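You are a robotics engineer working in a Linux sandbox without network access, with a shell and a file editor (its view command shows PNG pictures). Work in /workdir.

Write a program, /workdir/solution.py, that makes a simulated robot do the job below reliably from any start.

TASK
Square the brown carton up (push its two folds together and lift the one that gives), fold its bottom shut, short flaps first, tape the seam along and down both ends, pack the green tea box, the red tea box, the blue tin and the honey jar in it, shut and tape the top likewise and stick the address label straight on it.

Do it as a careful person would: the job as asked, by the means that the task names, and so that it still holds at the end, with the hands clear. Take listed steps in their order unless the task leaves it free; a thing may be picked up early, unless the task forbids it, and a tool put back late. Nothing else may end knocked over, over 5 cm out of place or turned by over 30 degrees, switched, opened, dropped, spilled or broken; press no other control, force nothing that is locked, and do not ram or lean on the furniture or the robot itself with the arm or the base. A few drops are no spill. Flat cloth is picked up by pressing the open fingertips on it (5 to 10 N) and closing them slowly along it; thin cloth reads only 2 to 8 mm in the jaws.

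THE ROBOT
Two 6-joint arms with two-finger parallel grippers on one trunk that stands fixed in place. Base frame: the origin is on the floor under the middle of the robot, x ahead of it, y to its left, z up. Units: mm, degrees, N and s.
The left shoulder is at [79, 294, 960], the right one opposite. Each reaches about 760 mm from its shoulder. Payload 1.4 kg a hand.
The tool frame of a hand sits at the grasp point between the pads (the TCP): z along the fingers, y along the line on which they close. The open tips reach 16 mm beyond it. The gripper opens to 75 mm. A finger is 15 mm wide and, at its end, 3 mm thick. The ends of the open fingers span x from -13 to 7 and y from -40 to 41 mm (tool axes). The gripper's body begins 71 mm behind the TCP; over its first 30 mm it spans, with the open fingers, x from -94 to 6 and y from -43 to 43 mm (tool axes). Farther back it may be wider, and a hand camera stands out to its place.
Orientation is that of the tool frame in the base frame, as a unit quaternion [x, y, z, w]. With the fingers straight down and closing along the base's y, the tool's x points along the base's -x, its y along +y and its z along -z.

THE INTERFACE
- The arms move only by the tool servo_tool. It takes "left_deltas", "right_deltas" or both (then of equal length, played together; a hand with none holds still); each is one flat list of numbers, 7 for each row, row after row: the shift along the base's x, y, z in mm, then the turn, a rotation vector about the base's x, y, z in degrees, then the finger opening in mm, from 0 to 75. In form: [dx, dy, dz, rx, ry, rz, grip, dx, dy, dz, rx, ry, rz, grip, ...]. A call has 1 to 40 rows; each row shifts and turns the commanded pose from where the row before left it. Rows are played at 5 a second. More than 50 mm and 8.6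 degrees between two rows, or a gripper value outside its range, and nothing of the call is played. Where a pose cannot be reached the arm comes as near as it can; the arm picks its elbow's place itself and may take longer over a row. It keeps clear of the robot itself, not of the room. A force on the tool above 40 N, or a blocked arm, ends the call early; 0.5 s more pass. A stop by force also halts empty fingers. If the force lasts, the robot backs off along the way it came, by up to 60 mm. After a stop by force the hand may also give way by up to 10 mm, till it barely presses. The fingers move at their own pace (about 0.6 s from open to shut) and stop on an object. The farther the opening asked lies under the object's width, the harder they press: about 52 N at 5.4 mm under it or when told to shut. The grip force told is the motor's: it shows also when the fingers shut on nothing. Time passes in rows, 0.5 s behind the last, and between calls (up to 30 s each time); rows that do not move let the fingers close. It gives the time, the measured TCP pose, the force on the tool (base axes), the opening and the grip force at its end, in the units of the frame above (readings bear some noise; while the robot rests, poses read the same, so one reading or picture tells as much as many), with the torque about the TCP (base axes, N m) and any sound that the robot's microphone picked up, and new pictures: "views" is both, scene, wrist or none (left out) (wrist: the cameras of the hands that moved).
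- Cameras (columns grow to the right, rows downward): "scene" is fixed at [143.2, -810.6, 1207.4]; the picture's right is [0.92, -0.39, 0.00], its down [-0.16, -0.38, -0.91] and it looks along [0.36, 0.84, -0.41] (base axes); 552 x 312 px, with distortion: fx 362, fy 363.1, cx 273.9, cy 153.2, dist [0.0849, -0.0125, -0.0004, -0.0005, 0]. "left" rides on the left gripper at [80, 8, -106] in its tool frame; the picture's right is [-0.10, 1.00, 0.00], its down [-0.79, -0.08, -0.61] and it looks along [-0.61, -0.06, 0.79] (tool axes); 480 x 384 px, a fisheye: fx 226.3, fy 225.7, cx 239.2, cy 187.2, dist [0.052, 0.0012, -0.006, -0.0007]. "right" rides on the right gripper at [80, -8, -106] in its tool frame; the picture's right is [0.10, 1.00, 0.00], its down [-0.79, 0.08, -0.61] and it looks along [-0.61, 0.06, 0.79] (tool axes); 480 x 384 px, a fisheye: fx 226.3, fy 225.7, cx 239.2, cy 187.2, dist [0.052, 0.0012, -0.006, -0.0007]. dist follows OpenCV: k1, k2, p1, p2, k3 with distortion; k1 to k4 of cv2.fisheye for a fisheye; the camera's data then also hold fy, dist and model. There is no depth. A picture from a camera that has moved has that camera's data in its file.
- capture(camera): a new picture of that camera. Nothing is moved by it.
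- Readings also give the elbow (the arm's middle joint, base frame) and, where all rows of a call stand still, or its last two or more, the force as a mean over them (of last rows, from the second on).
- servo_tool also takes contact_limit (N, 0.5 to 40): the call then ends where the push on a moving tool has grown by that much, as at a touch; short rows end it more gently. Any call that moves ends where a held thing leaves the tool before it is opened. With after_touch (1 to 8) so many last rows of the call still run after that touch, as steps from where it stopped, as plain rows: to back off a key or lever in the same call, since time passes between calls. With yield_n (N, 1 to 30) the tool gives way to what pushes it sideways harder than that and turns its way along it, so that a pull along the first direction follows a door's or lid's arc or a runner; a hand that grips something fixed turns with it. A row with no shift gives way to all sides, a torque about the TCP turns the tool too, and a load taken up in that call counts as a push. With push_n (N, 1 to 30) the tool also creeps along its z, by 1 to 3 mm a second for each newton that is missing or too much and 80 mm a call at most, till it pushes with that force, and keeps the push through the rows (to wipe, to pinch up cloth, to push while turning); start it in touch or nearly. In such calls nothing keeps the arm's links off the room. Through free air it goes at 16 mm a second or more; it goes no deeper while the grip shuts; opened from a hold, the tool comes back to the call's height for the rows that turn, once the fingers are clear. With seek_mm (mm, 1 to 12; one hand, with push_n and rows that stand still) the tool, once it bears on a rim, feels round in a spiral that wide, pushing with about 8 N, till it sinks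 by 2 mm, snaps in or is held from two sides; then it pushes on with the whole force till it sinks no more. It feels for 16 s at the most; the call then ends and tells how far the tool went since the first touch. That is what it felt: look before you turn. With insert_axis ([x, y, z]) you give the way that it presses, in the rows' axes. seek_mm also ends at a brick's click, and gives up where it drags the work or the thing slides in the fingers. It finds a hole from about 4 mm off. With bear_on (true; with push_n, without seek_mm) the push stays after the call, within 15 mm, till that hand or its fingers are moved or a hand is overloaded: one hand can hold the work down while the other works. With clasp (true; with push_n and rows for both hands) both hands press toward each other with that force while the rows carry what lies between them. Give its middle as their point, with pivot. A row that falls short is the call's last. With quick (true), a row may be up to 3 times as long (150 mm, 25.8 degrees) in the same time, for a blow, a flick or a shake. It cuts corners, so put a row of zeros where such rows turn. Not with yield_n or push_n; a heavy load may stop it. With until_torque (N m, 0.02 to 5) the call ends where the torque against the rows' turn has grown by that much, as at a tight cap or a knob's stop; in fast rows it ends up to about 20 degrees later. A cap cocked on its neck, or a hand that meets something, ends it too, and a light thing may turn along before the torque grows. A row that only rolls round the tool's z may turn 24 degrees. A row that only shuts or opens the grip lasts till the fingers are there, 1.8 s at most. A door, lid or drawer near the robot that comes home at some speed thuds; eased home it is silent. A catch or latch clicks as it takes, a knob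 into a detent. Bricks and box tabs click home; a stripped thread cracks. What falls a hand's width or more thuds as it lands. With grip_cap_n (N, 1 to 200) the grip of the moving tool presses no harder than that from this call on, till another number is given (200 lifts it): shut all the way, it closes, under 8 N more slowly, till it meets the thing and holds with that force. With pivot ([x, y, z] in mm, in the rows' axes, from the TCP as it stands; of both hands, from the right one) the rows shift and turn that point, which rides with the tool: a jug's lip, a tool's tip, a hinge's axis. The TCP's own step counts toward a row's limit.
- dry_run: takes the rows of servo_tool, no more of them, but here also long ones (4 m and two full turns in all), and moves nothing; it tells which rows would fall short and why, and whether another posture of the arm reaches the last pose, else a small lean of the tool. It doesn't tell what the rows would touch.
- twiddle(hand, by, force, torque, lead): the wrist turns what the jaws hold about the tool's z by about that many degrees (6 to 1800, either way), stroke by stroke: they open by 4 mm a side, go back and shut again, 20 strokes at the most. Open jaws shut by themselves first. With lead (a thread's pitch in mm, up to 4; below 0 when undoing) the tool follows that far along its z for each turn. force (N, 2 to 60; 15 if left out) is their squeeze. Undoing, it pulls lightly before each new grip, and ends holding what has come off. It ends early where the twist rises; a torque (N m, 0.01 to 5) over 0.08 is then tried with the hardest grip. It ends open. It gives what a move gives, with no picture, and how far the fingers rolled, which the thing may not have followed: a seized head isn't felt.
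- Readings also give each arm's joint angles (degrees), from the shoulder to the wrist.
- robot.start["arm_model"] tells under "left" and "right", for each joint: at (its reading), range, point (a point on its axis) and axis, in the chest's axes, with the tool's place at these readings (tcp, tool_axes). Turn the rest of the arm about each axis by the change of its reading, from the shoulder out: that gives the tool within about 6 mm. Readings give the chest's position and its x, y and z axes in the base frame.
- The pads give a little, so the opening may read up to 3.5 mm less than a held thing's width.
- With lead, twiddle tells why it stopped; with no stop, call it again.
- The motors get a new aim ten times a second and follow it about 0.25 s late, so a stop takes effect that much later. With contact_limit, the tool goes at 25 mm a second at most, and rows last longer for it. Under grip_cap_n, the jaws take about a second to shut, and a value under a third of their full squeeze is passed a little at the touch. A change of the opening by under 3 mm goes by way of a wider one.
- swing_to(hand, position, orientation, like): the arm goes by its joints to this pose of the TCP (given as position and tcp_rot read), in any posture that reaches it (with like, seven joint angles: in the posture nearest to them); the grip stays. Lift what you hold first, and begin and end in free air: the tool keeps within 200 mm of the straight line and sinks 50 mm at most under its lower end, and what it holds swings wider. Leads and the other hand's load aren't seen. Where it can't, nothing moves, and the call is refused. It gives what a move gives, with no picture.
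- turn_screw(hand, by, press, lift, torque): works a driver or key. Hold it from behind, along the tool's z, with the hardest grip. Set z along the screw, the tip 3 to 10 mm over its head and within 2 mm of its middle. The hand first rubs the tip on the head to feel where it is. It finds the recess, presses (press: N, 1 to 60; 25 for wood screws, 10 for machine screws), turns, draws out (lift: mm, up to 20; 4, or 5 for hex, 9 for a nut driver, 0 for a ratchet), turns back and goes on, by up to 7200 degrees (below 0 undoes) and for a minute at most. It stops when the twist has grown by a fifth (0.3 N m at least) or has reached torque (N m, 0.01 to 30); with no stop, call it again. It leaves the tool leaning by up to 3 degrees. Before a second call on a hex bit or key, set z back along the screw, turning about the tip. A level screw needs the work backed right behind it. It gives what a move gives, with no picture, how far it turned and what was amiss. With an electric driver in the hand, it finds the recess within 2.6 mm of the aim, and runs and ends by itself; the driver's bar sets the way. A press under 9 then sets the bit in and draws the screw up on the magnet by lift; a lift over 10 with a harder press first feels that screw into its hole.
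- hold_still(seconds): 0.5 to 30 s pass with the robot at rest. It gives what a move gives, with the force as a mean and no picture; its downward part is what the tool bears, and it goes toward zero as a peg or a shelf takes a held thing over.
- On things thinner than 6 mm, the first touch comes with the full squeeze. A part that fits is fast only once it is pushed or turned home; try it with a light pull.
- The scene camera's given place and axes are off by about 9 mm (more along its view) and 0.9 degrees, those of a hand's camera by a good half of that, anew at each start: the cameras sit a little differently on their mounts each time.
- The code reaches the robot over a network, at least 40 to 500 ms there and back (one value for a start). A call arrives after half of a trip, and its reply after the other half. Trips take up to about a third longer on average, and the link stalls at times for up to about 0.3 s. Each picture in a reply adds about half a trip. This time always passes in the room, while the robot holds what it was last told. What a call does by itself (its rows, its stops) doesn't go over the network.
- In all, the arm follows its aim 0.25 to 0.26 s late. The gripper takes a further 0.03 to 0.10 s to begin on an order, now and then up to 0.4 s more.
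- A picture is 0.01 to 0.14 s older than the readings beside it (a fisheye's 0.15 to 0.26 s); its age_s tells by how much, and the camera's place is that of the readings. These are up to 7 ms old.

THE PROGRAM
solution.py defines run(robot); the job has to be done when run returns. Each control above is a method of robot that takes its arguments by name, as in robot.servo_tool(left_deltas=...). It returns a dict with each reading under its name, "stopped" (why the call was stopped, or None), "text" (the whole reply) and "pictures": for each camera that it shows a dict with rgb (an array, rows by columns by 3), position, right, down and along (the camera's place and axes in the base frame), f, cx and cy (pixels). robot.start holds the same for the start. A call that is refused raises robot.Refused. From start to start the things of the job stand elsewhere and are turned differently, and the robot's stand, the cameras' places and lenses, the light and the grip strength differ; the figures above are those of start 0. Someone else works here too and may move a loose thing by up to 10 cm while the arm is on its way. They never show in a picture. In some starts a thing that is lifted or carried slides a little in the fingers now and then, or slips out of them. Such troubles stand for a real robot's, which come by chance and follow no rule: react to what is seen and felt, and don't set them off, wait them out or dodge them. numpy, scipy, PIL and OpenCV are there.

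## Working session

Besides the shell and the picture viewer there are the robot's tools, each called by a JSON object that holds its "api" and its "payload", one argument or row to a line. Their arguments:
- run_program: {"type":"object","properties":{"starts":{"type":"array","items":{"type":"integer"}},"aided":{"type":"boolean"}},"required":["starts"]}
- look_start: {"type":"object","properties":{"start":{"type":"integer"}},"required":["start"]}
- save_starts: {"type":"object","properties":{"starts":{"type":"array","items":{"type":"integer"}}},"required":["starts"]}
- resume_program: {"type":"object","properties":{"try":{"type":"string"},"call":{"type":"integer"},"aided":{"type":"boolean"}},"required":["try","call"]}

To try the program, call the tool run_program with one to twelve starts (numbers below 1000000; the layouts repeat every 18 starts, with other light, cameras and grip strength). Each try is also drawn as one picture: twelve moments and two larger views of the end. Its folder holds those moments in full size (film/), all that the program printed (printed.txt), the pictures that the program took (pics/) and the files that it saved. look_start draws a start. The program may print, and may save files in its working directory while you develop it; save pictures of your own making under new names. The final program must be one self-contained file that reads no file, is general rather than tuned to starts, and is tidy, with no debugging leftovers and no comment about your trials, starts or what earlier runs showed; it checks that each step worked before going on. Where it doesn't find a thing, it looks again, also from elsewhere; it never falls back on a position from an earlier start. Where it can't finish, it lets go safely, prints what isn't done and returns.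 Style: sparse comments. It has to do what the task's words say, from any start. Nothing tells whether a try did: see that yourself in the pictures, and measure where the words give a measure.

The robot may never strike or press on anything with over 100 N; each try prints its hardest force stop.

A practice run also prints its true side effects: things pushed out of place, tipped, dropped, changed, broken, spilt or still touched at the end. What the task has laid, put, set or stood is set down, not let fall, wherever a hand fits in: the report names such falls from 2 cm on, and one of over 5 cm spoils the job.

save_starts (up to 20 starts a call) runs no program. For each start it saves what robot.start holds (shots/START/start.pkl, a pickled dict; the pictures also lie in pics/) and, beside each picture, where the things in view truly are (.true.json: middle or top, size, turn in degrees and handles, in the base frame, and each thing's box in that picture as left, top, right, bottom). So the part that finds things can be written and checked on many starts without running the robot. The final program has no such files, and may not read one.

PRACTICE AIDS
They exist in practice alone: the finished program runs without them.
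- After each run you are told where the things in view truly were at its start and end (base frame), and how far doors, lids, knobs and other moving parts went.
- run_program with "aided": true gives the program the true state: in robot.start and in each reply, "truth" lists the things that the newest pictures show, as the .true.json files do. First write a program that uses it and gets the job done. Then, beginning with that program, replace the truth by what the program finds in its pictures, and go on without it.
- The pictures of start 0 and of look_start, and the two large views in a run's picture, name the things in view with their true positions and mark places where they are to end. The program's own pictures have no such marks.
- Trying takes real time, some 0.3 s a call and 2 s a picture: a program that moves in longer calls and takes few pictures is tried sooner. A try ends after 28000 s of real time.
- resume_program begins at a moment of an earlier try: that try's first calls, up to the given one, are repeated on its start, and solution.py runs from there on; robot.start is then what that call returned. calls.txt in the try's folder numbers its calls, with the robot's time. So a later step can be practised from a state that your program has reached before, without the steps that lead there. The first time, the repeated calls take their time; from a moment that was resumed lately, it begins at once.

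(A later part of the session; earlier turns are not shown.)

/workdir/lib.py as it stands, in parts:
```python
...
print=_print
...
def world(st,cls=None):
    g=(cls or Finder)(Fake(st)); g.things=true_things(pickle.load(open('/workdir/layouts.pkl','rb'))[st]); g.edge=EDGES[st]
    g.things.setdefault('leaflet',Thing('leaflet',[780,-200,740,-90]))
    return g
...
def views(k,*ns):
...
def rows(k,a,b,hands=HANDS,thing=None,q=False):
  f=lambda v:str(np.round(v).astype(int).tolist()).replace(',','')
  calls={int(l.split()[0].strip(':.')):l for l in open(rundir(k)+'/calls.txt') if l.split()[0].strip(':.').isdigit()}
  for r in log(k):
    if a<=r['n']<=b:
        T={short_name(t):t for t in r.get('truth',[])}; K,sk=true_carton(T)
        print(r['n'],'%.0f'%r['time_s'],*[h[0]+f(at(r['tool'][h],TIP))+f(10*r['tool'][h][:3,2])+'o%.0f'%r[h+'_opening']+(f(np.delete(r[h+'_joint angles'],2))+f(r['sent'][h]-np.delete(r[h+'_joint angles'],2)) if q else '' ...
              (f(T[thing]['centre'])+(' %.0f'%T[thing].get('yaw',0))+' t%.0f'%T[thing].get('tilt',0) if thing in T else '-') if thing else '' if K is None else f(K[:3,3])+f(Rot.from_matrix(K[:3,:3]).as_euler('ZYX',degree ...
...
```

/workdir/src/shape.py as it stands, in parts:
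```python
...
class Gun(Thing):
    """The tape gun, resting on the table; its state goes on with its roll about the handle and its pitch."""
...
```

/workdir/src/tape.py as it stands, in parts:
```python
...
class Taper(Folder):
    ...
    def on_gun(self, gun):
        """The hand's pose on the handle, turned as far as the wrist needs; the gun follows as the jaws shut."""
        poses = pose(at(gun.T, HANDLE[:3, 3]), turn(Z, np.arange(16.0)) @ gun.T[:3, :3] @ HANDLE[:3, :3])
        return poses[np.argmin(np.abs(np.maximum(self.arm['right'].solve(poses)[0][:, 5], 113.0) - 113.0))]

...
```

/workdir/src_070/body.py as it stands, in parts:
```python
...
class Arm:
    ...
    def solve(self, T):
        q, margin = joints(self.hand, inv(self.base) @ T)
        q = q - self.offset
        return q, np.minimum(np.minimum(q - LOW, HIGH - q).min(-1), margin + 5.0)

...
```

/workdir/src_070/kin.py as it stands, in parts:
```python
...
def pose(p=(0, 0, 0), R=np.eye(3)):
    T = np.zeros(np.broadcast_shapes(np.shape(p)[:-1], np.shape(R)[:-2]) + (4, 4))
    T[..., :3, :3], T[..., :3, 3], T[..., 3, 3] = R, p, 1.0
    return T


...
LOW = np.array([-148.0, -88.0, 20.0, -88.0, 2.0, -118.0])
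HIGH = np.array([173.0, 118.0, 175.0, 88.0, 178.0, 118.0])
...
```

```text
truly, at the start (base frame, mm): brown carton middle [288.0, -142.0, 742.0], turned -72.0 degrees; green tea box middle [371.0, 51.0, 760.0], turned 12.0 degrees; brown carton inside top [246.0, -156.0, 818.0], turned -72.0 degrees; red tea box middle [265.0, 202.0, 760.0], turned -172.0 degrees; blue tin middle [397.0, 150.0, 760.0], turned 157.0 degrees; honey jar middle [342.0, 324.0, 760.0], turned -33.0 degrees; address label middle [536.0, 156.0, 815.0], turned -96.0 degrees; brown carton left wall middle [277.0, -109.0, 748.0], turned to 2.0 degrees (shut 90.0, open 0.0); brown carton left bottom flap middle [197.0, -136.0, 748.0], turned to 0.0 degrees (shut 90.0, open 0.0); brown carton left top flap middle [358.0, -82.0, 748.0], turned to 0.0 degrees (shut 90.0, open 0.0); brown carton front bottom flap middle [204.0, -170.0, 742.0], turned to 0.0 degrees (shut 90.0, open 0.0); brown carton front top flap middle [373.0, -115.0, 742.0], turned to 0.0 degrees (shut 90.0, open 0.0); brown carton back wall middle [336.0, -285.0, 751.0], turned to 178.0 degrees (shut 90.0, open 0.0); brown carton back bottom flap middle [251.0, -313.0, 751.0], turned to 0.0 degrees (shut 90.0, open 0.0); brown carton back top flap middle [420.0, -257.0, 751.0], turned to 0.0 degrees (shut 90.0, open 0.0); label feeder middle [561.0, 153.0, 777.0], turned -96.0 degrees
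truly, at the end (base frame, mm): brown carton middle [423.0, -126.0, 792.0], turned -52.0 degrees; address label middle [345.0, -189.0, 845.0], turned -141.0 degrees; red tape gun middle [358.0, -516.0, 769.0], turned 12.0 degrees; brown carton right top flap middle [407.0, -231.0, 839.0], turned to 89.9 degrees (shut 90.0, open 0.0); brown carton back top flap middle [331.0, -197.0, 843.0], turned to 90.1 degrees (shut 90.0, open 0.0); brown carton right wall middle [430.0, -262.0, 792.0], turned to 89.8 degrees (shut 90.0, open 0.0); brown carton back wall middle [301.0, -220.0, 792.0], turned to 90.2 degrees (shut 90.0, open 0.0); brown carton front top flap middle [392.0, -149.0, 843.0], turned to 90.2 degrees (shut 90.0, open 0.0); brown carton left top flap middle [317.0, -114.0, 837.0], turned to 92.6 degrees (shut 90.0, open 0.0); brown carton left wall middle [293.0, -84.0, 792.0], turned to 89.8 degrees (shut 90.0, open 0.0)
truly, parts that move: brown carton left wall turns from 90 (shut) to 0 (open) degrees: 2 at the start, 2 to 131.6 on the way, 89.8 at the end; brown carton left bottom flap turns from 90 (shut) to 0 (open) degrees: 0 at the start, 0 to 154.8 on the way, 89.7 at the end; brown carton left top flap turns from 90 (shut) to 0 (open) degrees: 0 at the start, 0 to 153.8 on the way, 92.6 at the end; brown carton front bottom flap turns from 90 (shut) to 0 (open) degrees: 0 at the start, -2.2 to 90.3 on the way, 90 at the end; brown carton front top flap turns from 90 (shut) to 0 (open) degrees: 0 at the start, -9.9 to 90.3 on the way, 90.2 at the end; brown carton back wall turns from 90 (shut) to 0 (open) degrees: 178 at the start, 48.4 to 178 on the way, 90.2 at the end; brown carton back bottom flap turns from 90 (shut) to 0 (open) degrees: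 0 at the start, -9.6 to 90.3 on the way, 90 at the end; brown carton back top flap turns from 90 (shut) to 0 (open) degrees: 0 at the start, -3.5 to 90.3 on the way, 90.1 at the end

start 41: the program ran to its end; ended at 2003 s after 812 calls; force stops 0; side effects: none; picture: runs/071_start41/film.png
truly, at the start (base frame, mm): brown carton middle [439.0, -55.0, 742.0], turned -90.0 degrees; green tea box middle [348.0, 119.0, 760.0], turned 2.0 degrees; brown carton inside top [394.0, -55.0, 818.0], turned -90.0 degrees; red tea box middle [351.0, 217.0, 760.0], turned -63.0 degrees; blue tin middle [503.0, 328.0, 760.0], turned 79.0 degrees; honey jar middle [433.0, 265.0, 760.0], turned -179.0 degrees; address label middle [584.0, 210.0, 815.0], turned -90.0 degrees; brown carton left bottom flap middle [354.0, -20.0, 748.0], turned to 0.0 degrees (shut 90.0, open 0.0); brown carton front bottom flap middle [350.0, -55.0, 742.0], turned to 0.0 degrees (shut 90.0, open 0.0); brown carton back bottom flap middle [350.0, -205.0, 751.0], turned to 0.0 degrees (shut 90.0, open 0.0); brown carton left wall middle [439.0, -20.0, 748.0], turned to 2.0 degrees (shut 90.0, open 0.0); brown carton right bottom flap middle [354.0, -240.0, 744.0], turned to -0.0 degrees (shut 90.0, open 0.0); brown carton back wall middle [439.0, -205.0, 751.0], turned to 178.0 degrees (shut 90.0, open 0.0); brown carton right wall middle [439.0, -240.0, 744.0], turned to 2.0 degrees (shut 90.0, open 0.0); brown carton left top flap middle [524.0, -20.0, 748.0], turned to 0.0 degrees (shut 90.0, open 0.0); brown carton front top flap middle [528.0, -55.0, 742.0], turned to 0.0 degrees (shut 90.0, open 0.0)
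truly, at the end (base frame, mm): brown carton middle [478.0, -125.0, 792.0], turned -55.0 degrees; address label middle [398.0, -188.0, 845.0], turned -144.0 degrees; brown carton right top flap middle [458.0, -229.0, 839.0], turned to 89.9 degrees (shut 90.0, open 0.0); brown carton back top flap middle [384.0, -192.0, 843.0], turned to 90.2 degrees (shut 90.0, open 0.0); red tape gun middle [467.0, -462.0, 769.0], turned 11.0 degrees; brown carton back wall middle [353.0, -214.0, 792.0], turned to 90.2 degrees (shut 90.0, open 0.0); brown carton right wall middle [480.0, -261.0, 792.0], turned to 89.8 degrees (shut 90.0, open 0.0); brown carton front top flap middle [447.0, -147.0, 843.0], turned to 90.2 degrees (shut 90.0, open 0.0); brown carton left top flap middle [373.0, -109.0, 839.0], turned to 90.2 degrees (shut 90.0, open 0.0); brown carton left wall middle [350.0, -78.0, 792.0], turned to 89.8 degrees (shut 90.0, open 0.0); label feeder middle [610.0, 210.0, 777.0], turned -90.0 degrees
truly, parts that move: brown carton left bottom flap turns from 90 (shut) to 0 (open) degrees: 0 at the start, 0 to 154.1 on the way, 89.7 at the end; brown carton front bottom flap turns from 90 (shut) to 0 (open) degrees: 0 at the start, -21.4 to 90.3 on the way, 90 at the end; brown carton back bottom flap turns from 90 (shut) to 0 (open) degrees: 0 at the start, -20.7 to 90.3 on the way, 90 at the end; brown carton left wall turns from 90 (shut) to 0 (open) degrees: 2 at the start, 2 to 129.7 on the way, 89.8 at the end; brown carton right bottom flap turns from 90 (shut) to 0 (open) degrees: -0 at the start, -0 to 100.4 on the way, 89.7 at the end; brown carton back wall turns from 90 (shut) to 0 (open) degrees: 178 at the start, 50.3 to 178 on the way, 90.2 at the end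; brown carton right wall turns from 90 (shut) to 0 (open) degrees: 2 at the start, 2 to 129.7 on the way, 89.8 at the end; brown carton left top flap turns from 90 (shut) to 0 (open) degrees: 0 at the start, 0 to 150 on the way, 90.2 at the end

start 52: the program ran to its end; ended at 912 s after 344 calls; force stops 0; side effects: none; picture: runs/071_start52/film.png
truly, at the start (base frame, mm): brown carton middle [465.0, -233.0, 742.0], turned -101.0 degrees; green tea box middle [395.0, 11.0, 760.0], turned 30.0 degrees; brown carton inside top [421.0, -224.0, 818.0], turned -101.0 degrees; red tea box middle [374.0, 123.0, 760.0], turned -111.0 degrees; blue tin middle [509.0, 17.0, 760.0], turned -161.0 degrees; honey jar middle [610.0, -49.0, 760.0], turned 131.0 degrees; address label middle [686.0, 66.0, 815.0], turned -78.0 degrees; brown carton front bottom flap middle [378.0, -216.0, 742.0], turned to 0.0 degrees (shut 90.0, open 0.0); brown carton left bottom flap middle [388.0, -182.0, 748.0], turned to 0.0 degrees (shut 90.0, open 0.0); brown carton back bottom flap middle [349.0, -363.0, 751.0], turned to 0.0 degrees (shut 90.0, open 0.0); brown carton left wall middle [472.0, -198.0, 748.0], turned to 2.0 degrees (shut 90.0, open 0.0); brown carton right bottom flap middle [347.0, -398.0, 744.0], turned to -0.0 degrees (shut 90.0, open 0.0); brown carton back wall middle [437.0, -380.0, 751.0], turned to 178.0 degrees (shut 90.0, open 0.0); brown carton right wall middle [430.0, -415.0, 744.0], turned to 2.0 degrees (shut 90.0, open 0.0); brown carton left top flap middle [555.0, -214.0, 748.0], turned to 0.0 degrees (shut 90.0, open 0.0); brown carton front top flap middle [552.0, -250.0, 742.0], turned to 0.0 degrees (shut 90.0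, open 0.0)
truly, at the end (base frame, mm): brown carton middle [333.0, -170.0, 866.0], turned -60.0 degrees; green tea box middle [382.0, 26.0, 760.0], turned 31.0 degrees; brown carton inside top [399.0, -131.0, 911.0], turned -60.0 degrees; red tea box middle [374.0, 123.0, 760.0], turned -111.0 degrees; blue tin middle [509.0, 17.0, 760.0], turned -161.0 degrees; honey jar middle [610.0, -49.0, 760.0], turned 131.0 degrees; address label middle [686.0, 66.0, 815.0], turned -78.0 degrees; brown carton right bottom flap middle [436.0, -195.0, 915.0], turned to 87.2 degrees (shut 90.0, open 0.0); brown carton right wall middle [455.0, -228.0, 866.0], turned to 90.0 degrees (shut 90.0, open 0.0); brown carton front bottom flap middle [359.0, -155.0, 941.0], turned to 52.1 degrees (shut 90.0, open 0.0); brown carton right top flap middle [455.0, -228.0, 782.0], turned to -0.4 degrees (shut 90.0, open 0.0); brown carton back bottom flap middle [439.0, -108.0, 940.0], turned to 53.2 degrees (shut 90.0, open 0.0); red tape gun middle [506.0, -595.0, 769.0], turned 32.0 degrees; brown carton front top flap middle [333.0, -169.0, 778.0], turned to 1.3 degrees (shut 90.0, open 0.0); brown carton left bottom flap middle [362.0, -67.0, 911.0], turned to 92.7 degrees (shut 90.0, open 0.0); brown carton back wall middle [465.0, -92.0, 866.0], turned to 90.0 degrees (shut 90.0, open 0.0)
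truly, parts that move: brown carton front bottom flap turns from 90 (shut) to 0 (open) degrees: 0 at the start, -3.3 to 90.3 on the way, 52.1 at the end; brown carton left bottom flap turns from 90 (shut) to 0 (open) degrees: 0 at the start, 0 to 153.7 on the way, 92.7 at the end; brown carton back bottom flap turns from 90 (shut) to 0 (open) degrees: 0 at the start, -8.4 to 90.3 on the way, 53.2 at the end; brown carton left wall turns from 90 (shut) to 0 (open) degrees: 2 at the start, 2 to 129.1 on the way, 90.4 at the end; brown carton right bottom flap turns from 90 (shut) to 0 (open) degrees: -0 at the start, -0 to 100.9 on the way, 87.2 at the end; brown carton back wall turns from 90 (shut) to 0 (open) degrees: 178 at the start, 50.9 to 178 on the way, 90 at the end; brown carton right wall turns from 90 (shut) to 0 (open) degrees: 2 at the start, 2 to 129.1 on the way, 90 at the end; brown carton left top flap turns from 90 (shut) to 0 (open) degrees: 0 at the start, 0 to 1.6 on the way, 1.4 at the end
```

```bash
cd /workdir; H=9 W=130 ./sum 071 'TROUBLE|EXC|shift \[|^#[0-9]+ \[' | grep -v "TROUBLE dropped\|heard: thud\|heard: rip"
```

```text
14:10:27
071_start19 #763 t1795 == s14
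#747 t1759 shift [492 -619 740 21 0 0] to [431 -645 740 3 0 0] at 45
071_start25 #749 t1738 == s14
#612 t1439 shift [615 -560 740 22 0 0] to [531 -599 740 30 0 0] at 45
071_start38 #804 t1943 == s14
#258 t676 shift [563 -454 740 101 0 0] to [363 -616 740 71 0 0] at 45
#273 t714 shift [365 -617 740 71 0 0] to [363 -616 740 27 0 0] at 45
071_start41 #812 t2003 == s14
#555 TROUBLE a long flap does not fold shut:1552 twist:1530
#796 t1964 shift [518 -424 740 35 0 0] to [454 -468 740 10 0 0] at 45
071_start44 #207 t560 == s4
#253 t664 shift [763 -421 740 108 0 0] to [715 -504 740 108 0 0] at 0
#253 TROUBLE the right arm cannot reach [769 -333 784] seal:1901 ready_gun:1745 shift_gun:1722 __call__:728 reach:780
#267 t701 shift [763 -422 740 108 0 0] to [715 -504 740 108 0 0] at 0
#267 TROUBLE the right arm cannot reach [769 -333 784] seal:1901 ready_gun:1745 shift_gun:1722 __call__:728 reach:780
EXC Failed('the right arm cannot reach [769 -333 784]') run:2315 attempt:2162 seal:1901 ready_gun:1745 shift_gun:1722 __call__:728
071_start48 #749 t1803 == s14
#279 ["right hand  (row 1: the arm can't take that pose from this posture; short by 0.0 mm and 3.0 degrees)"]
#281 TROUBLE a move was cut short seal:1904 tape:1883 leave_gun:1794 jaws:834 move:804 play:821
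#733 t1765 shift [491 -576 740 21 0 0] to [423 -587 740 10 0 0] at 45
071_start49 #844 t1899 == s14
#828 t1860 shift [589 -459 740 38 0 0] to [526 -491 740 36 0 0] at 45
071_start52 #205 t563 == s4
#253 t675 shift [646 -518 756 118 -89 -20] to [621 -426 756 118 -89 -20] at 0
#270 t726 shift [617 -425 758 126 -89 -21] to [547 -529 740 126 0 -0] at 45
#283 t765 shift [554 -525 740 125 0 0] to [501 -598 740 32 0 0] at 14
#297 t798 shift [525 -609 740 35 0 0] to [501 -598 740 32 0 0] at 45
#318 TROUBLE a flap is not in the hand seal:1903 align:1424 deed:1295
#339 TROUBLE a flap is not in the hand seal:1903 align:1424 deed:1295
EXC Failed('a flap is not in the hand') run:2315 attempt:2162 seal:1903 align:1424 deed:1295
071_start53 #782 t1833 == s14
#213 t563 shift [477 -560 740 -15 0 0] to [458 -577 740 21 0 0] at 45
#578 ['stopped in row 10 (right hand): the held thing left the tool; the commanded pose is now the measured one']
#580 TROUBLE a move was cut short seal:1904 tape:1858 travel:1036 travel:896 move:804 play:821
#766 t1789 shift [553 -569 740 37 0 0] to [477 -560 740 -15 0 0] at 45
071_start69 #833 t2240 == s14
#213 t626 shift [549 -623 740 -6 0 0] to [537 -631 740 22 0 0] at 45
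#272 t779 shift [662 -496 740 108 0 0] to [537 -631 740 74 0 0] at 14
#286 t819 shift [567 -637 740 70 0 0] to [537 -631 740 22 0 0] at 14
#300 t865 shift [539 -644 740 21 0 0] to [537 -631 740 22 0 0] at 45
#817 t2191 shift [539 -640 740 21 0 0] to [549 -623 740 -6 0 0] at 45
071_start76 #946 t2191 == s14
#96 ['stopped in row 9 (right hand): the force on the tool passed its limit at 40 N (the readings are from after the stop); the co
#98 TROUBLE a move was cut short square:1386 erect:1364 approach:2292 approach:745 travel:1036 travel:896 move:804 play:821
#125 ['stopped in row 9 (right hand): the force on the tool passed its limit at 40 N (the readings are from after the stop); the c
#127 TROUBLE a move was cut short square:1386 erect:1364 approach:2292 approach:745 travel:1036 travel:896 move:804 play:821
#759 ['stopped in row 28 (right hand): the held thing left the tool; the commanded pose is now the measured one']
#777 t1820 shift [413 -524 740 -104 0 0] to [357 -523 740 33 0 0] at 45
#869 ['heard: snap, rip, snap, rip, snap']
#930 t2154 shift [362 -529 740 31 0 0] to [373 -513 740 12 0 0] at 45
071_start83 #605 t1540 == s11
#211 t606 shift [666 -694 740 -3 0 0] to [530 -643 740 21 0 0] at 45
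#225 t638 shift [536 -642 740 22 0 0] to [530 -643 740 21 0 0] at 45
#627 TROUBLE the right arm cannot reach [495 -679 849] seal:1904 tape:1841 take_gun:1764 move:787 reach:780
#670 TROUBLE the right arm cannot reach [496 -681 849] seal:1904 tape:1841 take_gun:1764 move:787 reach:780
#692 t1731 shift [535 -650 740 21 0 0] to [530 -643 740 21 0 0] at 45
EXC Failed('dropped') run:2315 attempt:2162 seal:1904 tape:1860 gauge_gun:2306
```

```bash
cd /workdir && sed -n '/== s11/,$p' runs/071_start83/out.txt | sed 's/ dC.*//' | cut -c1-100 | head -8; sed -n '/== s1 /,/== s2/p' runs/071_start76/out.txt | sed 's/ dC.*//' | grep -v arc | cut -c1-100; cat > t.py <<'E'
from lib import *
rows((71,83),622,627,['right'],'tape gun',q=True)
rows((71,76),95,98,['right'],q=True); rows((71,76),124,125,['right'],q=True); 
a=views((71,83))[-1].arm
print(LOW,HIGH)
for p in [(530,-643,21),(536,-645,22),(535,-650,21)]:
    g=world(11,Job); g.arm['right']=[v for v in views((71,83)) if v.arm.hand=='right'][-1].arm; T=g.on_gun(Gun(*p))
    print(p,*[np.round(x) for x in g.arm['right'].solve(pose([0*Z,60*Z,80*Z])@T)])
E
python3 t.py; sed -n 87,118p src/kin.py
```

```text
#605 t1540 == s11 [91 90 35 95 45]
#609 t1551 gun 0.78 [533 -644 740 21 0 0]
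#627 TROUBLE the right arm cannot reach [495 -679 849] seal:1904 tape:1841 take_gun:1764 move:787 re
#649 t1640 gun 0.79 [534 -646 740 21 0 0]
#670 TROUBLE the right arm cannot reach [496 -681 849] seal:1904 tape:1841 take_gun:1764 move:787 re
#692 t1731 gun 0.78 [535 -650 740 21 0 0]
#692 t1731 shift [535 -650 740 21 0 0] to [530 -643 740 21 0 0] at 45
#700 MOVED tape gun [-5 8 0]
#38 t125 == s1 [2 0 0 0 0]
#54 t192 att [50 45 -74]
#66 t213 pin 8.7 7.0 0.4
#72 MOVED tape gun [4 7 0]
#80 t243 att [50 45 -74]
#94 t265 pin 8.8 5.9 0.8
#96 ['stopped in row 9 (right hand): the force on the tool passed its limit at 40 N (the readings ar
#98 TROUBLE a move was cut short square:1386 erect:1364 approach:2292 approach:745 travel:1036 trave
#109 t298 att [42 45 -79]
#123 t322 pin 7.6 6.1 0.4
#125 ['stopped in row 9 (right hand): the force on the tool passed its limit at 40 N (the readings a
#127 TROUBLE a move was cut short square:1386 erect:1364 approach:2292 approach:745 travel:1036 trav
#138 t355 att [42 45 -79]
#151 t378 pin 6.9 6.2 1.1
#181 t447 att [50 45 -74]
#193 t468 pin 9.7 7.5 -1.1
#209 t514 held r[-22 -100 129]
#216 t536 == s2 [87 1 -0 1 -4]
622 1580 r[499 -677 816][3 1 -9]o65[-52 72 28 70 69 109][0 1 -3 2 0 0] [532 -642 769] 22 t0
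623 1582 r[498 -678 790][3 1 -9]o65[-52 73 33 65 69 109][0 0 -1 1 0 0] [532 -642 769] 22 t0
624 1582 r[498 -679 790][3 1 -9]o65[-52 73 32 65 69 110][0 1 -2 1 0 0] [532 -642 769] 22 t0
625 1583 r[497 -678 790][3 1 -9]o65[-52 74 32 65 69 109][0 1 -1 1 0 0] [532 -642 769] 22 t0
626 1585 r[497 -678 754][3 1 -9]o65[-52 75 36 59 69 109][0 1 -2 1 0 0] [532 -642 769] 22 t0
627 1586 r[497 -678 753][3 1 -9]o22[-52 76 36 59 69 109][0 1 -1 1 0 0] [532 -642 769] 22 t0
95 266 r[367 -431 1003][3 -1 -10]o75[-24 8 88 72 90 0][0 0 0 0 0 0] [372 -235 746][-100 0 90]
96 268 r[270 -390 785][-2 5 -9]o75[-32 39 108 64 77 -29][-1 3 3 -2 -1 -2] [372 -235 746][-100 0 90]
97 269 r[271 -390 786][-2 5 -9]o75[-32 39 108 64 77 -29][-1 3 3 -2 -1 -2] [372 -235 746][-100 0 90]
98 270 r[271 -391 786][-2 5 -9]o75[-32 39 108 64 77 -29][0 0 0 0 0 0] [372 -235 746][-100 0 90]
124 323 r[365 -433 1004][3 -1 -10]o75[-25 7 88 72 90 0][0 0 -1 0 0 0] [373 -236 746][-100 0 90]
125 326 r[271 -391 785][-2 5 -9]o75[-32 38 108 63 77 -28][-1 3 3 -1 -1 -3] [373 -236 746][-100 0 90]
[-148.  -88.   20.  -88.    2. -118.] [173. 118. 175.  88. 178. 118.]
(530, -643, 21) [[-52.  73.  42.  56.  69. 110.]
 [-52.  70.  35.  66.  69. 110.]
 [-52.  70.  30.  71.  69. 110.]] [8. 8. 8.]
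(536, -645, 22) [[-52.  78.  33.  61.  69. 109.]
 [-52.  77.  21.  74.  69. 109.]
 [-52.  78.  14.  79.  69. 109.]] [ 9.  1. -6.]
(535, -650, 21) [[-52.  78.  33.  61.  69. 110.]
 [-52.  78.  18.  75.  69. 110.]
 [-52.  78.  14.  79.  69. 110.]] [ 8. -2. -6.]
def chain(hand, q):
    """Tool pose, and each joint's point and axis, at the six joint angles."""
    s = SIDE[hand]
    q = np.moveaxis(np.asarray(q, float), -1, 0)
    R = turn(Z, -s * q[0])
    p1 = np.array([60.0, 300.0 * s, 960.0]) + 0.0 * R[..., 0]
    p2 = p1 + 20.0 * R[..., 0]
    p3 = p2 + 264.0 * (R @ turn(Y, q[1]))[..., 2]
    p4 = p3 + 252.2 * (R @ turn(Y, q[1] + q[2] - 13.76))[..., 2]
    R4 = R @ turn(Y, q[1] + q[2] + q[3])
    p5 = p4 + 74.0 * R4[..., 2]
    R5 = R4 @ turn(X, -s * (q[4] - 90.0))
    R6 = R5 @ turn(Z, -s * q[5])
    return (pose(p5 + R6 @ [44.0, 0.0, 166.2], R6), np.stack([p1, p2, p3, p4, p5, p5], -2),
            np.stack([-s * R[..., 2], R[..., 1], R[..., 1], R[..., 1], -s * R4[..., 0], -s * R5[..., 2]], -2))


def joints(hand, T):
    """Joint angles for a tool pose and their least margin in degrees (below 0: out of reach)."""
    s = SIDE[hand]
    w = np.moveaxis(T[..., :3, :] @ [-44.0, 0.0, -166.2, 1.0] - [60.0, 300.0 * s, 960.0], -1, 0)
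    az = heading(w)
    M = turn(Z, -az) @ T[..., :3, :3]
    pitch = wrap(heading([M[..., 2, 2], M[..., 0, 2]]) - 135.0) + 135.0
    side = np.degrees(np.arcsin(np.clip(-M[..., 1, 2], -1, 1)))
    roll = heading([M[..., 1, 1], M[..., 1, 0]])
    r, h = np.hypot(w[0], w[1]) - 20.0 - 74.0 * sd(pitch), w[2] - 74.0 * cd(pitch)
    c = (r * r + h * h - 264.0 ** 2 - 252.2 ** 2) / (2 * 264.0 * 252.2)
    bend = np.degrees(np.arccos(np.clip(c, -1, 1)))
    q2, q3 = heading([h, r]) - heading([264.0 + 252.2 * cd(bend), 252.2 * sd(bend)]), bend + 13.76
    q = np.stack([-s * az, q2, q3, pitch - q2 - q3, 90.0 - s * side, -s * roll], -1)
    return q, np.minimum(q - LOW, HIGH - q).min(-1) - 100.0 * np.maximum(0.0, c - 1.0)
```

```bash
cd /workdir && wc -l src/*.py && cat src/tape.py
```

```text
   124 src/body.py
   261 src/cam.py
   427 src/carton.py
   123 src/dev.py
   194 src/find.py
    63 src/job.py
   118 src/kin.py
    15 src/main.py
   192 src/pack.py
   262 src/rig.py
   169 src/rig0.py
   181 src/shape.py
   348 src/tape.py
  2477 total


ROLLER = np.array([141.5, -50.5, AXIS])
HANDLE = pose([-48, -17.5, AXIS], axes([sd(20), 0, -cd(20)], X))
GUN = np.array([(x, -17.5, AXIS, 20) for x in (-135, -100, -65)] + [(110, -25, AXIS, 26)]
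               + [(36 + 30 * cd(a), 8 + 30 * sd(a), AXIS, 30) for a in range(0, 360, 60)]
               + [(*ROLLER[:2], z, 12) for z in (12, 44)])
CORES = {RED: grid(range(-145, -34, 22), [-17.5], [0]),
         TAPE: np.array([(36 + 46 * cd(a), 8 + 46 * sd(a), z) for a in range(0, 360, 40) for z in (-14, 14)])}
GLANCES = [(290.0, (-0.2, 0.4), (-0.2, -0.2)), (340.0, (-0.8, -0.3), (-0.3, 0.5)), (340.0, (-0.9, 0.4), (-0.1, -0.1)),
           (400.0, (-0.6, -0.7), (0.2, 0.3))]
DRAGS = np.array([pose([x, -17.5, AXIS + abs(tilt) / 4], turn(X, tilt) @ turn(Y, lean) @ axes(-Z, c * X))
                  for x in (-135, -110, -85, -50) for tilt in (-36, -24, -12, 0, 12, 24, 36) for lean in range(-60, 61, 5) for c in (1, -1)])
HINGES = [pose(R=np.array([turn(X, tilt) @ turn(Y, lean) @ axes(-Z, c * X) for tilt in (-12, -6, 0, 6, 12) for lean in range(-70, 71, 5)]))
          for c in (1, -1)]
SHOULDER = np.array([80.0, -300.0])
BUTT = np.array([-104.0, -17.5, AXIS])
RISING = [(0, 0, 0), (0, 0, 110), (10, 0, 205), (45, 0, 264)]
SINKING = [(-180, 0, 264), (-180, 0, 264), (-140, 0, 224), (-90, 0, 192), (-42, 0, 140), (0, 0, 75), (0, 0, 0)]
RAKES = tips([turn(X, tilt) @ turn(Y, lean) @ axes(-Z, c * X) for tilt in range(-36, 37, 12) for lean in range(-48, 49, 6) for c in (1, -1)])
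FLATS = tips([turn(Y, lean) @ axes(-Z, c * X) for lean in range(-60, 61, 5) for c in (1, -1)])
SEAM = np.array([  # the roller's way round the carton: x, z, its course, the gun's lean and the force on the card
    (122.5, 7, 90, 0, 4), (122.5, 22, 90, 0, 4), (122.5, 36, 90, 0, 3.5), (123, 48, 90, 0, 0.5), (124, 62, 90, 0, 0),
    (119, 70, 180, 0, 0), (104, 70, 180, 0, 0), (100, 63, 180, 0, 3), (88, 63, 180, 0, 8), (66, 63, 180, 0, 8),
    (44, 63, 180, 0, 8), (20, 63, 180, -8, 7), (-10, 63, 180, -20, 7), (-40, 63, 180, -33, 7), (-65, 63, 180, -44, 7),
    (-85, 63, 180, -52, 6), (-98, 63, 180, -57, 3), (-108, 64, 180, -57, 0.5), (-122, 64, 180, -57, 0),
    (-128, 54, 270, -57, 0), (-127, 42, 270, -57, 0), (-122.5, 38, 270, -57, 3), (-122.5, 22, 270, -57, 4),
    (-122.5, 4, 270, -57, 4)])
HANDOVER = 11


def on_seam(carton, x, z, course, lean, force):
    """The roller's frame, the way it goes and its force on the card."""
    R = carton.T[:3, :3] @ turn(Y, -course)
    return carton.T @ pose([x, 0, z], axes(-Y, -Z) @ turn(Z, -lean)), R[:, 0], force * R[:, 2]


def find_gun(views, guess, others):
    """How well the gun is seen, and how it lies; it is tried flat at the guess first, then anywhere and at any attitude."""
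    def fitted(gun, loose):
        share = fit(views, [gun], [[15.0, 15.0, 8.0 * loose, 6.0, 12.0 * loose, 8.0 * loose]], others)[0][0]
        return np.sqrt(share * cover(gun)), gun

    cover = coverage(views, guess.state[:3], CORES)
    score, gun = fitted(Gun(*guess.place), False)
    if score < 0.7:
        angles = grid(range(-180, 180, 10), range(-160, 181, 20), range(-24, 25, 12))
        attitudes = Rot.from_euler('ZYX', angles[:, [0, 2, 1]], degrees=True).as_matrix()
        scores, spots = map(np.array, zip(*carve(views, guess.state, CORES, attitudes)))
        cover = coverage(views, spots[scores.argmax()], CORES)
        picks = [np.argmax(scores * (angles[:, 1] == roll)) for roll in np.unique(angles[:, 1])]
        guns = [guess.changed(guess.state)] + [fitted(Gun(*spots[k, :2], *angles[k]), False)[1] for k in picks]
        score, gun = max((fitted(gun, True) for gun in guns), key=lambda f: f[0])
        score, gun = fitted(gun, True) if gun.tilt > 8.0 else fitted(Gun(*gun.place), False)
    return score, gun


class Gripped(Thing):
    """The gun in a hand with the given pose; its state is how far it has slid and drooped in the fingers."""

    def __init__(self, tool):
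        super().__init__('tape gun', np.zeros(4))
        self.tool = tool

    @property
    def grasp(self):
        return HANDLE @ pose(self.state[:3], turn(Y, self.state[3]))

    @property
    def T(self):
        return self.tool @ inv(self.grasp)


class Taper(Folder):
    """Tapes the carton's seam."""

    home, rest, cut = None, None, False

    def heard(self, sound):
        return any(line.startswith('heard') and sound in line for line in self.now['text'].split('\n'))

    def on_gun(self, gun):
        """The hand's pose on the handle, turned as far as the wrist needs; the gun follows as the jaws shut."""
        poses = pose(at(gun.T, HANDLE[:3, 3]), turn(Z, np.arange(16.0)) @ gun.T[:3, :3] @ HANDLE[:3, :3])
        return poses[np.argmin(np.abs(np.maximum(self.arm['right'].solve(poses)[0][:, 5], 113.0) - 113.0))]

    def see_gun(self):
        """Looks for the gun, which may have come to lie in any way."""
        gun, views = self.things['tape gun'], []
        for distance, *sides in GLANCES:
            before = gun.state[:3]
            views += [self.look('right', before, distance, [*side, 1.0]) for side in sides]
            score, gun = find_gun(views, gun, self.others('tape gun'))
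            self.show('gun %.2f %s' % (score, gun.state.round()), [])
            if score > 0.45 and np.linalg.norm(gun.state[:2] - before[:2]) < 60.0:
                self.things['tape gun'] = gun
                return gun
        raise Failed('the tape gun is not to be seen')

    def drags(self, gun, place, roll):
        """Ways of dragging the gun by its handle and laying it flat: the cost, and the goal, grip force and steps of each."""
        about, first = pose(BUTT, turn(X, roll)) @ pose(-BUTT), np.delete(gun.state, 2)
        for shift, spin in ((1.0, 1.0), (0.6, 0.6), (0.3, 0.3), (1.0, 0.4), (0.6, 0.0), (0.3, -0.2)):
            way = np.r_[gun.way(place) * [shift, shift, spin], wrap([roll, 0.0] - first[3:])]
            stages = [gun] + [Gun(*first + t * way) for t in np.linspace(0.2, 1, 5)]
            marks = [(stages[k].T @ about @ pose(up * Z), 0 * Z, stages[k].boxes()) for k, up in ((0, 45), (0, 0), (3, 0), (5, 0), (5, 45))]
            stance = self.stance('right', marks, 62, DRAGS, lambda R: 2 * np.abs(R[:, 2, 1]), without=('tape gun',))
            steps = [(stance, stage.T @ about, 1.2 * unit([*way[:2], 1.0])) for stage in stages]
            gain = (gun.distance(place) - stages[-1].distance(place)) / (gun.distance(place) + 20.0 - 3.3 * roll * (gun.tilt > 165.0))
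            yield (stance.cost + self.brushing(stages[3:]) - 3.0 * gain + 8.0 * (abs(gain) < 0.1),
                   (stages[-1], 14.0 if abs(stance.G[2, 1]) > 0.3 else 45.0, steps))

    def rakes(self, gun):
        """Ways of drawing the gun nearer with the open fingers behind its roll."""
        for R in turn(Z, np.arange(90.0, 241.0, 15.0)):
            frames = pose([*at(gun.T, [36, 8, AXIS])[:2], TABLE + 34.0], R) @ pose(grid((-72, -50, 0, 50), [0], [0]))
            goal = gun.changed(gun.state + np.pad(95.0 * R[:, 0], (0, 3)))
            marks = [(lifted(frames[0], 45.0), 0 * Z, []), (frames[0], 0 * Z, gun.boxes()), (frames[-1], 0 * Z, [])]
            stance = self.stance('right', marks, 50, RAKES, lambda R: 2 * (1 + R[:, 2, 2]), without=('tape gun',))
            steps = [(stance, T, (k > 0) * (1.5 * R[:, 0] - Z)) for k, T in enumerate(frames)]
            gain = np.diff([np.linalg.norm(g.state[:2] - SHOULDER) for g in (goal, gun)])[0]
            if gain > 20.0 and goal.state[0] > self.edge + 110.0:
                yield stance.cost + self.brushing([goal]) + 3.0 - gain / 60.0, (goal, 0.0, steps)

    def flips(self, gun, place):
        """Ways of hanging the gun from its handle's end, loosely held, swinging it past plumb and laying it on its other side."""
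        start = pose(at(gun.T, BUTT), turn(Z, gun.state[3])) @ pose(RISING)
        swings, bearing = [0] * 3 + [-1] * 5 + [1] * 2 + [0] * 4, [0, 2, 3] + [4] * 6 + [2] * 4 + [1]
        for back, _, spin in grid((0, 80, 160), [0], range(-160, 180, 40)):
            goal = Gun(*place[:2] - back * turn(Z, place[2] + spin)[:2, 0], place[2] + spin)
            end = pose(at(goal.T, BUTT), turn(Z, goal.state[3] + 180.0)) @ pose(SINKING)
            frames = [*start, *[blend(start[-1], end[0], t) for t in (0.25, 0.5, 0.75)], *end]
            for T in frames[4:7]:
                T[:2, 3] -= max(0.0, np.linalg.norm(T[:2, 3] - SHOULDER) - 360.0) * unit(T[:2, 3] - SHOULDER)
            hanging = np.array([T[:3, 3] - 160 * Z for T in frames[3:-3]])
            cost = (goal.distance(place) / 120.0 + self.brushing([goal]) + squeeze(gaps(hanging, self.boxes('tape gun', 'table')).min() / 70.0)
                    + squeeze((at(goal.T, GUN[3:, :3])[:, 0].min() - self.edge) / 20.0) + (at(end[-1], 170 * X)[0] < self.edge) - 8.0)
            for hinges in HINGES:
                stances = [self.stance('right', [(T, 0 * Z, boxes)], 62, hinges, without=('tape gun',),
                                       liking=lambda R: 0.7 * (R[:, 0, 2] + 0.7 * swing) ** 2 + 3 * np.abs(R[:, 2, 1]))
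                           for T, swing, boxes in zip(frames, swings, [gun.boxes()] + [[]] * 12 + [goal.boxes()])]
                rolls = [self.arm['right'].solve(T @ stance.G)[0][5] for stance, T in zip(stances, frames)]
                leans = np.degrees(np.arcsin([stance.G[0, 2] for stance in stances[3:10]]))
                yield (cost + max(stance.cost for stance in stances) + 20.0 * (np.abs(np.diff(rolls)).max() > 130)
                       + 14.0 * short(leans.max() - leans[-1], 70.0),
                       (goal, 11.0, list(zip(stances, frames, np.outer(bearing, Z)))))

    def shift_gun(self, place):
        """Brings the gun nearer to lying face up at the place."""
        gun = self.things['tape gun']
        plans = [plan for roll in (0.0, 180.0) if abs(gun.tilt - roll) < 125.0 for plan in self.drags(gun, place, roll)]
        goal, force, steps = best([*plans, *self.rakes(gun), *(self.flips(gun, place) if gun.tilt > 165.0 else ())])
        self.show('shift %s to %s at %d' % (gun.state.round(), goal.state.round(), force), [])
        (first, A, _), (last, B, _) = steps[0], steps[-1]
        path = [stance(T, pull) for stance, T, pull in steps] + [last(B)]
        first.approach(first(A @ pose(45.0 * Z)), first(A @ pose(36.0 * Z)))
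        self.move(10.0, right=first(A))
        if not force or self.jaws('right', 0.0, grip_cap_n=force) > 12.0:
            self.move(8.0, right=path)
            self.things['tape gun'] = goal
        self.jaws('right', first.grip, grip_cap_n=200.0)
        self.withdraw('right', back=50.0)
        return self.see_gun()

    def handy(self, gun):
        return not gun.tilt and self.arm['right'].solve(pose([0 * Z, 80 * Z]) @ self.on_gun(gun))[1].min() > 2.0

    def ready_gun(self):
        """Sees to it that the gun lies face up and within reach, near its place."""
        gun, plain = self.see_gun(), Gun(0, 0, 0)
        self.home = gun.place if self.home is None else self.home
        probes = [('right', lifted(plain.T @ HANDLE, up)[None], 60, 0 * Z) for up in (0, 80)]
        place = self.home if self.handy(Gun(*self.home)) else self.spot(self.home, [plain], GUN[2:, :3], probes, (130.0, 130.0, 60.0))
        for _ in range(12):
            if self.handy(gun) and gun.distance(place) < 130.0:
                return
            place = self.spot(self.home, [plain], GUN[2:, :3], probes, (130.0, 130.0, 60.0))
            gun = self.shift_gun(place)
        raise Failed('the tape gun is out of reach')

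    def take_gun(self):
        for _ in range(3):
            self.travel('right', lifted(self.on_gun(self.things['tape gun']), 60.0), 65.0)
            if self.unmoved('right', 'tape gun'):
                break
            self.show('GUNMOVED', [])
            self.ready_gun()
        T = self.on_gun(self.things['tape gun'])
        self.travel('right', lifted(T, 60.0), 65.0)
        self.settle(right=lifted(T, 36.0))
        self.settle(right=T)
        if abs(self.jaws('right', 0.0, grip_cap_n=200.0) - 22.0) > 5.0:
            raise Failed('the tape gun is not in the hand')
        self.wield(HANDLE)
        self.rest = T
        del self.things['tape gun']
        self.move(10.0, right=lifted(T, 80.0))

    def wield(self, grasp):
        self.arm['right'].hold(np.column_stack([at(inv(grasp), GUN[:, :3]), GUN[:, 3]]), 4.0, at(inv(grasp), [15, -5, AXIS]))
        return Stance(self, 'right', 0.0, 0.0, pose(-ROLLER) @ grasp)

    def gauge_gun(self):
        """Sees how the gun sits in the hand; tape sticks only if the roller lies flat."""
        self.jaws('right', 0.0, views='wrist')
        arm, q, gun = self.arm['right'], self.q['right'], Gripped(self.tool('right'))
        view = View(self.now['pictures']['right'], arm, q, arm.balls(q, 22.0)[:len(RADII)], RADII)
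        fits = [(fit([view], [g], [[5.0, 4.0, 5.0, 6.0]], (), (25, 18, 12, 8, 5, 3))[0][0], g)
                for g in map(gun.changed, grid([0], [0], [0], (0, 6, 12)))]
        share, gun = max(fits, key=lambda f: f[0])
        self.show('grasp %.2f %s' % (share, gun.state), [])
        if not self.holds('right') or share < 0.4 or np.abs(gun.state).max() > 14.0:
            raise Failed('the tape gun has slipped')
        return self.wield(gun.grasp)

    def leave_gun(self):
        """Lays the gun back; if it has slipped, it lies somewhere on the way."""
        T, gun = self.rest, self.rest @ inv(HANDLE)
        gun = Gun(*gun[:2, 3], heading(gun[:, 0]))
        if self.holds('right'):
            self.travel('right', lifted(T, 60.0), step=25.0)
            self.settle(right=lifted(T, 25.0))
            self.move(6.0, right=lifted(T, -2.0))
        slipped = not self.holds('right')
        self.arm['right'].hold()
        self.move(right=self.aim['right'])
        self.jaws('right', 60.0)
        if slipped:
            gun.state[:2] += 0.4 * (self.tool('right')[:2, 3] - gun.state[:2])
        else:
            self.move(right=lifted(T, 60.0))
        self.things['tape gun'] = gun

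    def clamp(self, rivals):
        """Presses both long flaps shut with the left hand's spread fingers."""
        carton = self.carton
        back, front = carton.state[[5 + BACK, 5 + FRONT]]
        angles, middles = np.linspace(min(back, front), 90.0, 5), np.linspace(FLAP / 2 * (sd(front) - sd(back)), 0.0, 5)
        spans, plans = np.minimum(75.0, 2 * (76.75 - 60 * sd(angles))), []
        for x in (-15, -40, -65):
            frames = carton.T @ pose(np.column_stack([np.full(5, x), middles, LID + 60 * cd(angles)]))
            marks = [(lifted(T, 3.0), -force * Z, carton.folded({BACK: a, FRONT: a}).boxes())
                     for T, a, force in zip(frames, angles, np.linspace(2, 10, 5))]
            marks[0] = lifted(frames[0], 25.0), *marks[0][1:]
            stance = self.stance('left', marks, spans[0], FLATS, lambda R: 1 + R[:, 2, 2] - x / 100, rivals=[None] * 4 + rivals)
            plans.append((stance.cost, (stance, frames)))
        stance, frames = best(plans)
        stance.approach(stance(lifted(frames[0], 25.0)), stance(lifted(frames[0], 16.0)))
        for T, span, (_, force, _) in zip(frames, spans, marks):
            self.move(10.0, span, left=stance(T, force))
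        if self.jaws('left', 20.0) > 22.5:
            raise Failed('the long flaps are not held shut')
        self.things['carton'] = carton.folded(dict.fromkeys(range(4), 90.0))
        return stance, frames[-1]

    def steady(self, rivals):
        """Moves the left hand from the seam to beside the tape."""
        carton = self.carton
        plans = [(self.stance('left', [(T, -10 * Z, carton.boxes())] * len(rivals), 0, liking=lambda R: 1 + R[:, 2, 2], rivals=rivals), T)
                 for T in carton.T @ pose(grid((-50, -15), [52], [LID + 1]))]
        stance, T = min(plans, key=lambda plan: plan[0].cost)
        self.withdraw('left')
        stance.approach(stance(lifted(T, 20.0)), stance(lifted(T, 8.0)))
        self.move(10.0, left=[stance(T), stance(T, -10 * Z)])
        return stance, T

    def tape(self):
        carton, trim, rips = self.carton, np.zeros(3), []
        along = carton.T[:3, 0]
        gun = self.wield(HANDLE)
        rivals = gun.shapes([on_seam(carton, *row) for row in SEAM])
        self.arm['right'].hold()
        stay, spot = self.clamp([rivals[HANDOVER - 1]])
        self.take_gun()

        def run(row, gain=0.8):
            T, way, push = on_seam(carton, *row)
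            free = np.array([way, carton.T[:3, 1], np.cross(way, carton.T[:3, 1])])[:3 - push.any()]
            for _ in range(1 if push.any() else 4):
                force = push + 0.6 * way + trim
                self.move(6.0, right=gun(T, force), left=stay(spot, -10 * Z - 0.6 * (force @ along) * along))
                rips.append(self.heard('rip'))
                if np.linalg.norm(gun.lag(T)) > 35.0:
                    raise Failed('the tape gun is stuck')
                self.show('%d %d %s %s %s' % (row[0], row[1], trim @ carton.T[:3, :3], (gun.lag(T) @ carton.T[:3, :3]).round(), 'r' * self.heard('rip')), [])
                trim[:] = np.clip(trim + gain * gun.lack(T, *free) @ free, -3.0, 3.0)
                if np.abs(free @ gun.lag(T)).max() < 3.5:
                    break

        start = lambda off: gun(on_seam(carton, SEAM[0, 0] + off, *SEAM[0, 1:])[0])
        self.travel('right', start(35.0))
        for harder in (0.0, 0.7, 1.4):
            gun = self.gauge_gun()
            self.settle(right=start(15.0))
            for row in SEAM[:3]:
                run(row + [0, 0, 0, 0, harder])
            if any(rips):
                break
            self.move(8.0, right=[gun(on_seam(carton, 140, *SEAM[2, 1:])[0]), start(35.0)], left=stay(spot, -10 * Z))
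        else:
            raise Failed('the tape does not stick')
        for k, row in enumerate(SEAM[3:], 3):
            if k == HANDOVER:
                stay, spot = self.steady(rivals[HANDOVER - 1::2])
            run(row)
        for lean, force in ((-42, 3.5), (-30, 3.5), (-24, 4.5), (-18, 5.5)):
            run([-128, *SEAM[-1, 1:3], lean, force], 0.0)
            if self.heard('snap'):
                break
        else:
            raise Failed('the tape is not cut')
        self.cut = True
        self.move(8.0, right=[gun(on_seam(carton, x, *SEAM[-1, 1:3], lean, 0)[0]) for x in (-136, -165)], left=stay(spot, -10 * Z))
        self.withdraw('left')
        self.park('left')
        self.leave_gun()

    def taped(self, steep):
        """Whether the seam and the left wall, where the tape ends, are more deeply coloured than the card beside."""
        views = [self.look(h, at(self.carton.T, [-70 * s, 0, 30]), 260.0, steep * Z - s * self.carton.T[:3, 0]) for h, s in SIDE.items()]
        carton = self.inspect()
        spots = np.vstack([grid([-113.5], [0], (26, 38)), grid(range(-90, 91, 30), [0], [LID])])
        facing = np.array([-X, -X] + [Z] * 7) @ carton.T[:3, :3].T
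        P = at(carton.T, spots[:, None] + grid([0], (-9, -3, 3, 9, -55, -45, 45, 55), [0]))
        deeper = []
        for view in views:
            rgb = sample(view.rgb, view.project(P)) + 5.0
            depth = np.log(rgb[..., 0] / rgb[..., 2])
            deeper.append((depth[:, :4].min(1) - depth[:, 4:].mean(1)) * (((view.T[:3, 3] - P[:, 0]) * facing).sum(1) > 0))
        self.show('taped %s' % (100 * np.max(deeper, 0)).round(), [])
        return np.max(deeper, 0).min() > 0.05

    def seal(self):
        self.ready_gun()
        if not self.cut:
            self.align(False)
            self.tape()
        self.cut = False
        if not any(map(self.taped, (0.7, 0.3))):
            raise Failed('the tape does not run along the seam and down both ends')

    def tidy(self):
        if self.home is not None:
            gun = self.see_gun()
            for _ in range(5):
                if gun.distance(self.home) > 34.0:
                    gun = self.shift_gun(self.home)
        self.park(*HANDS)
```

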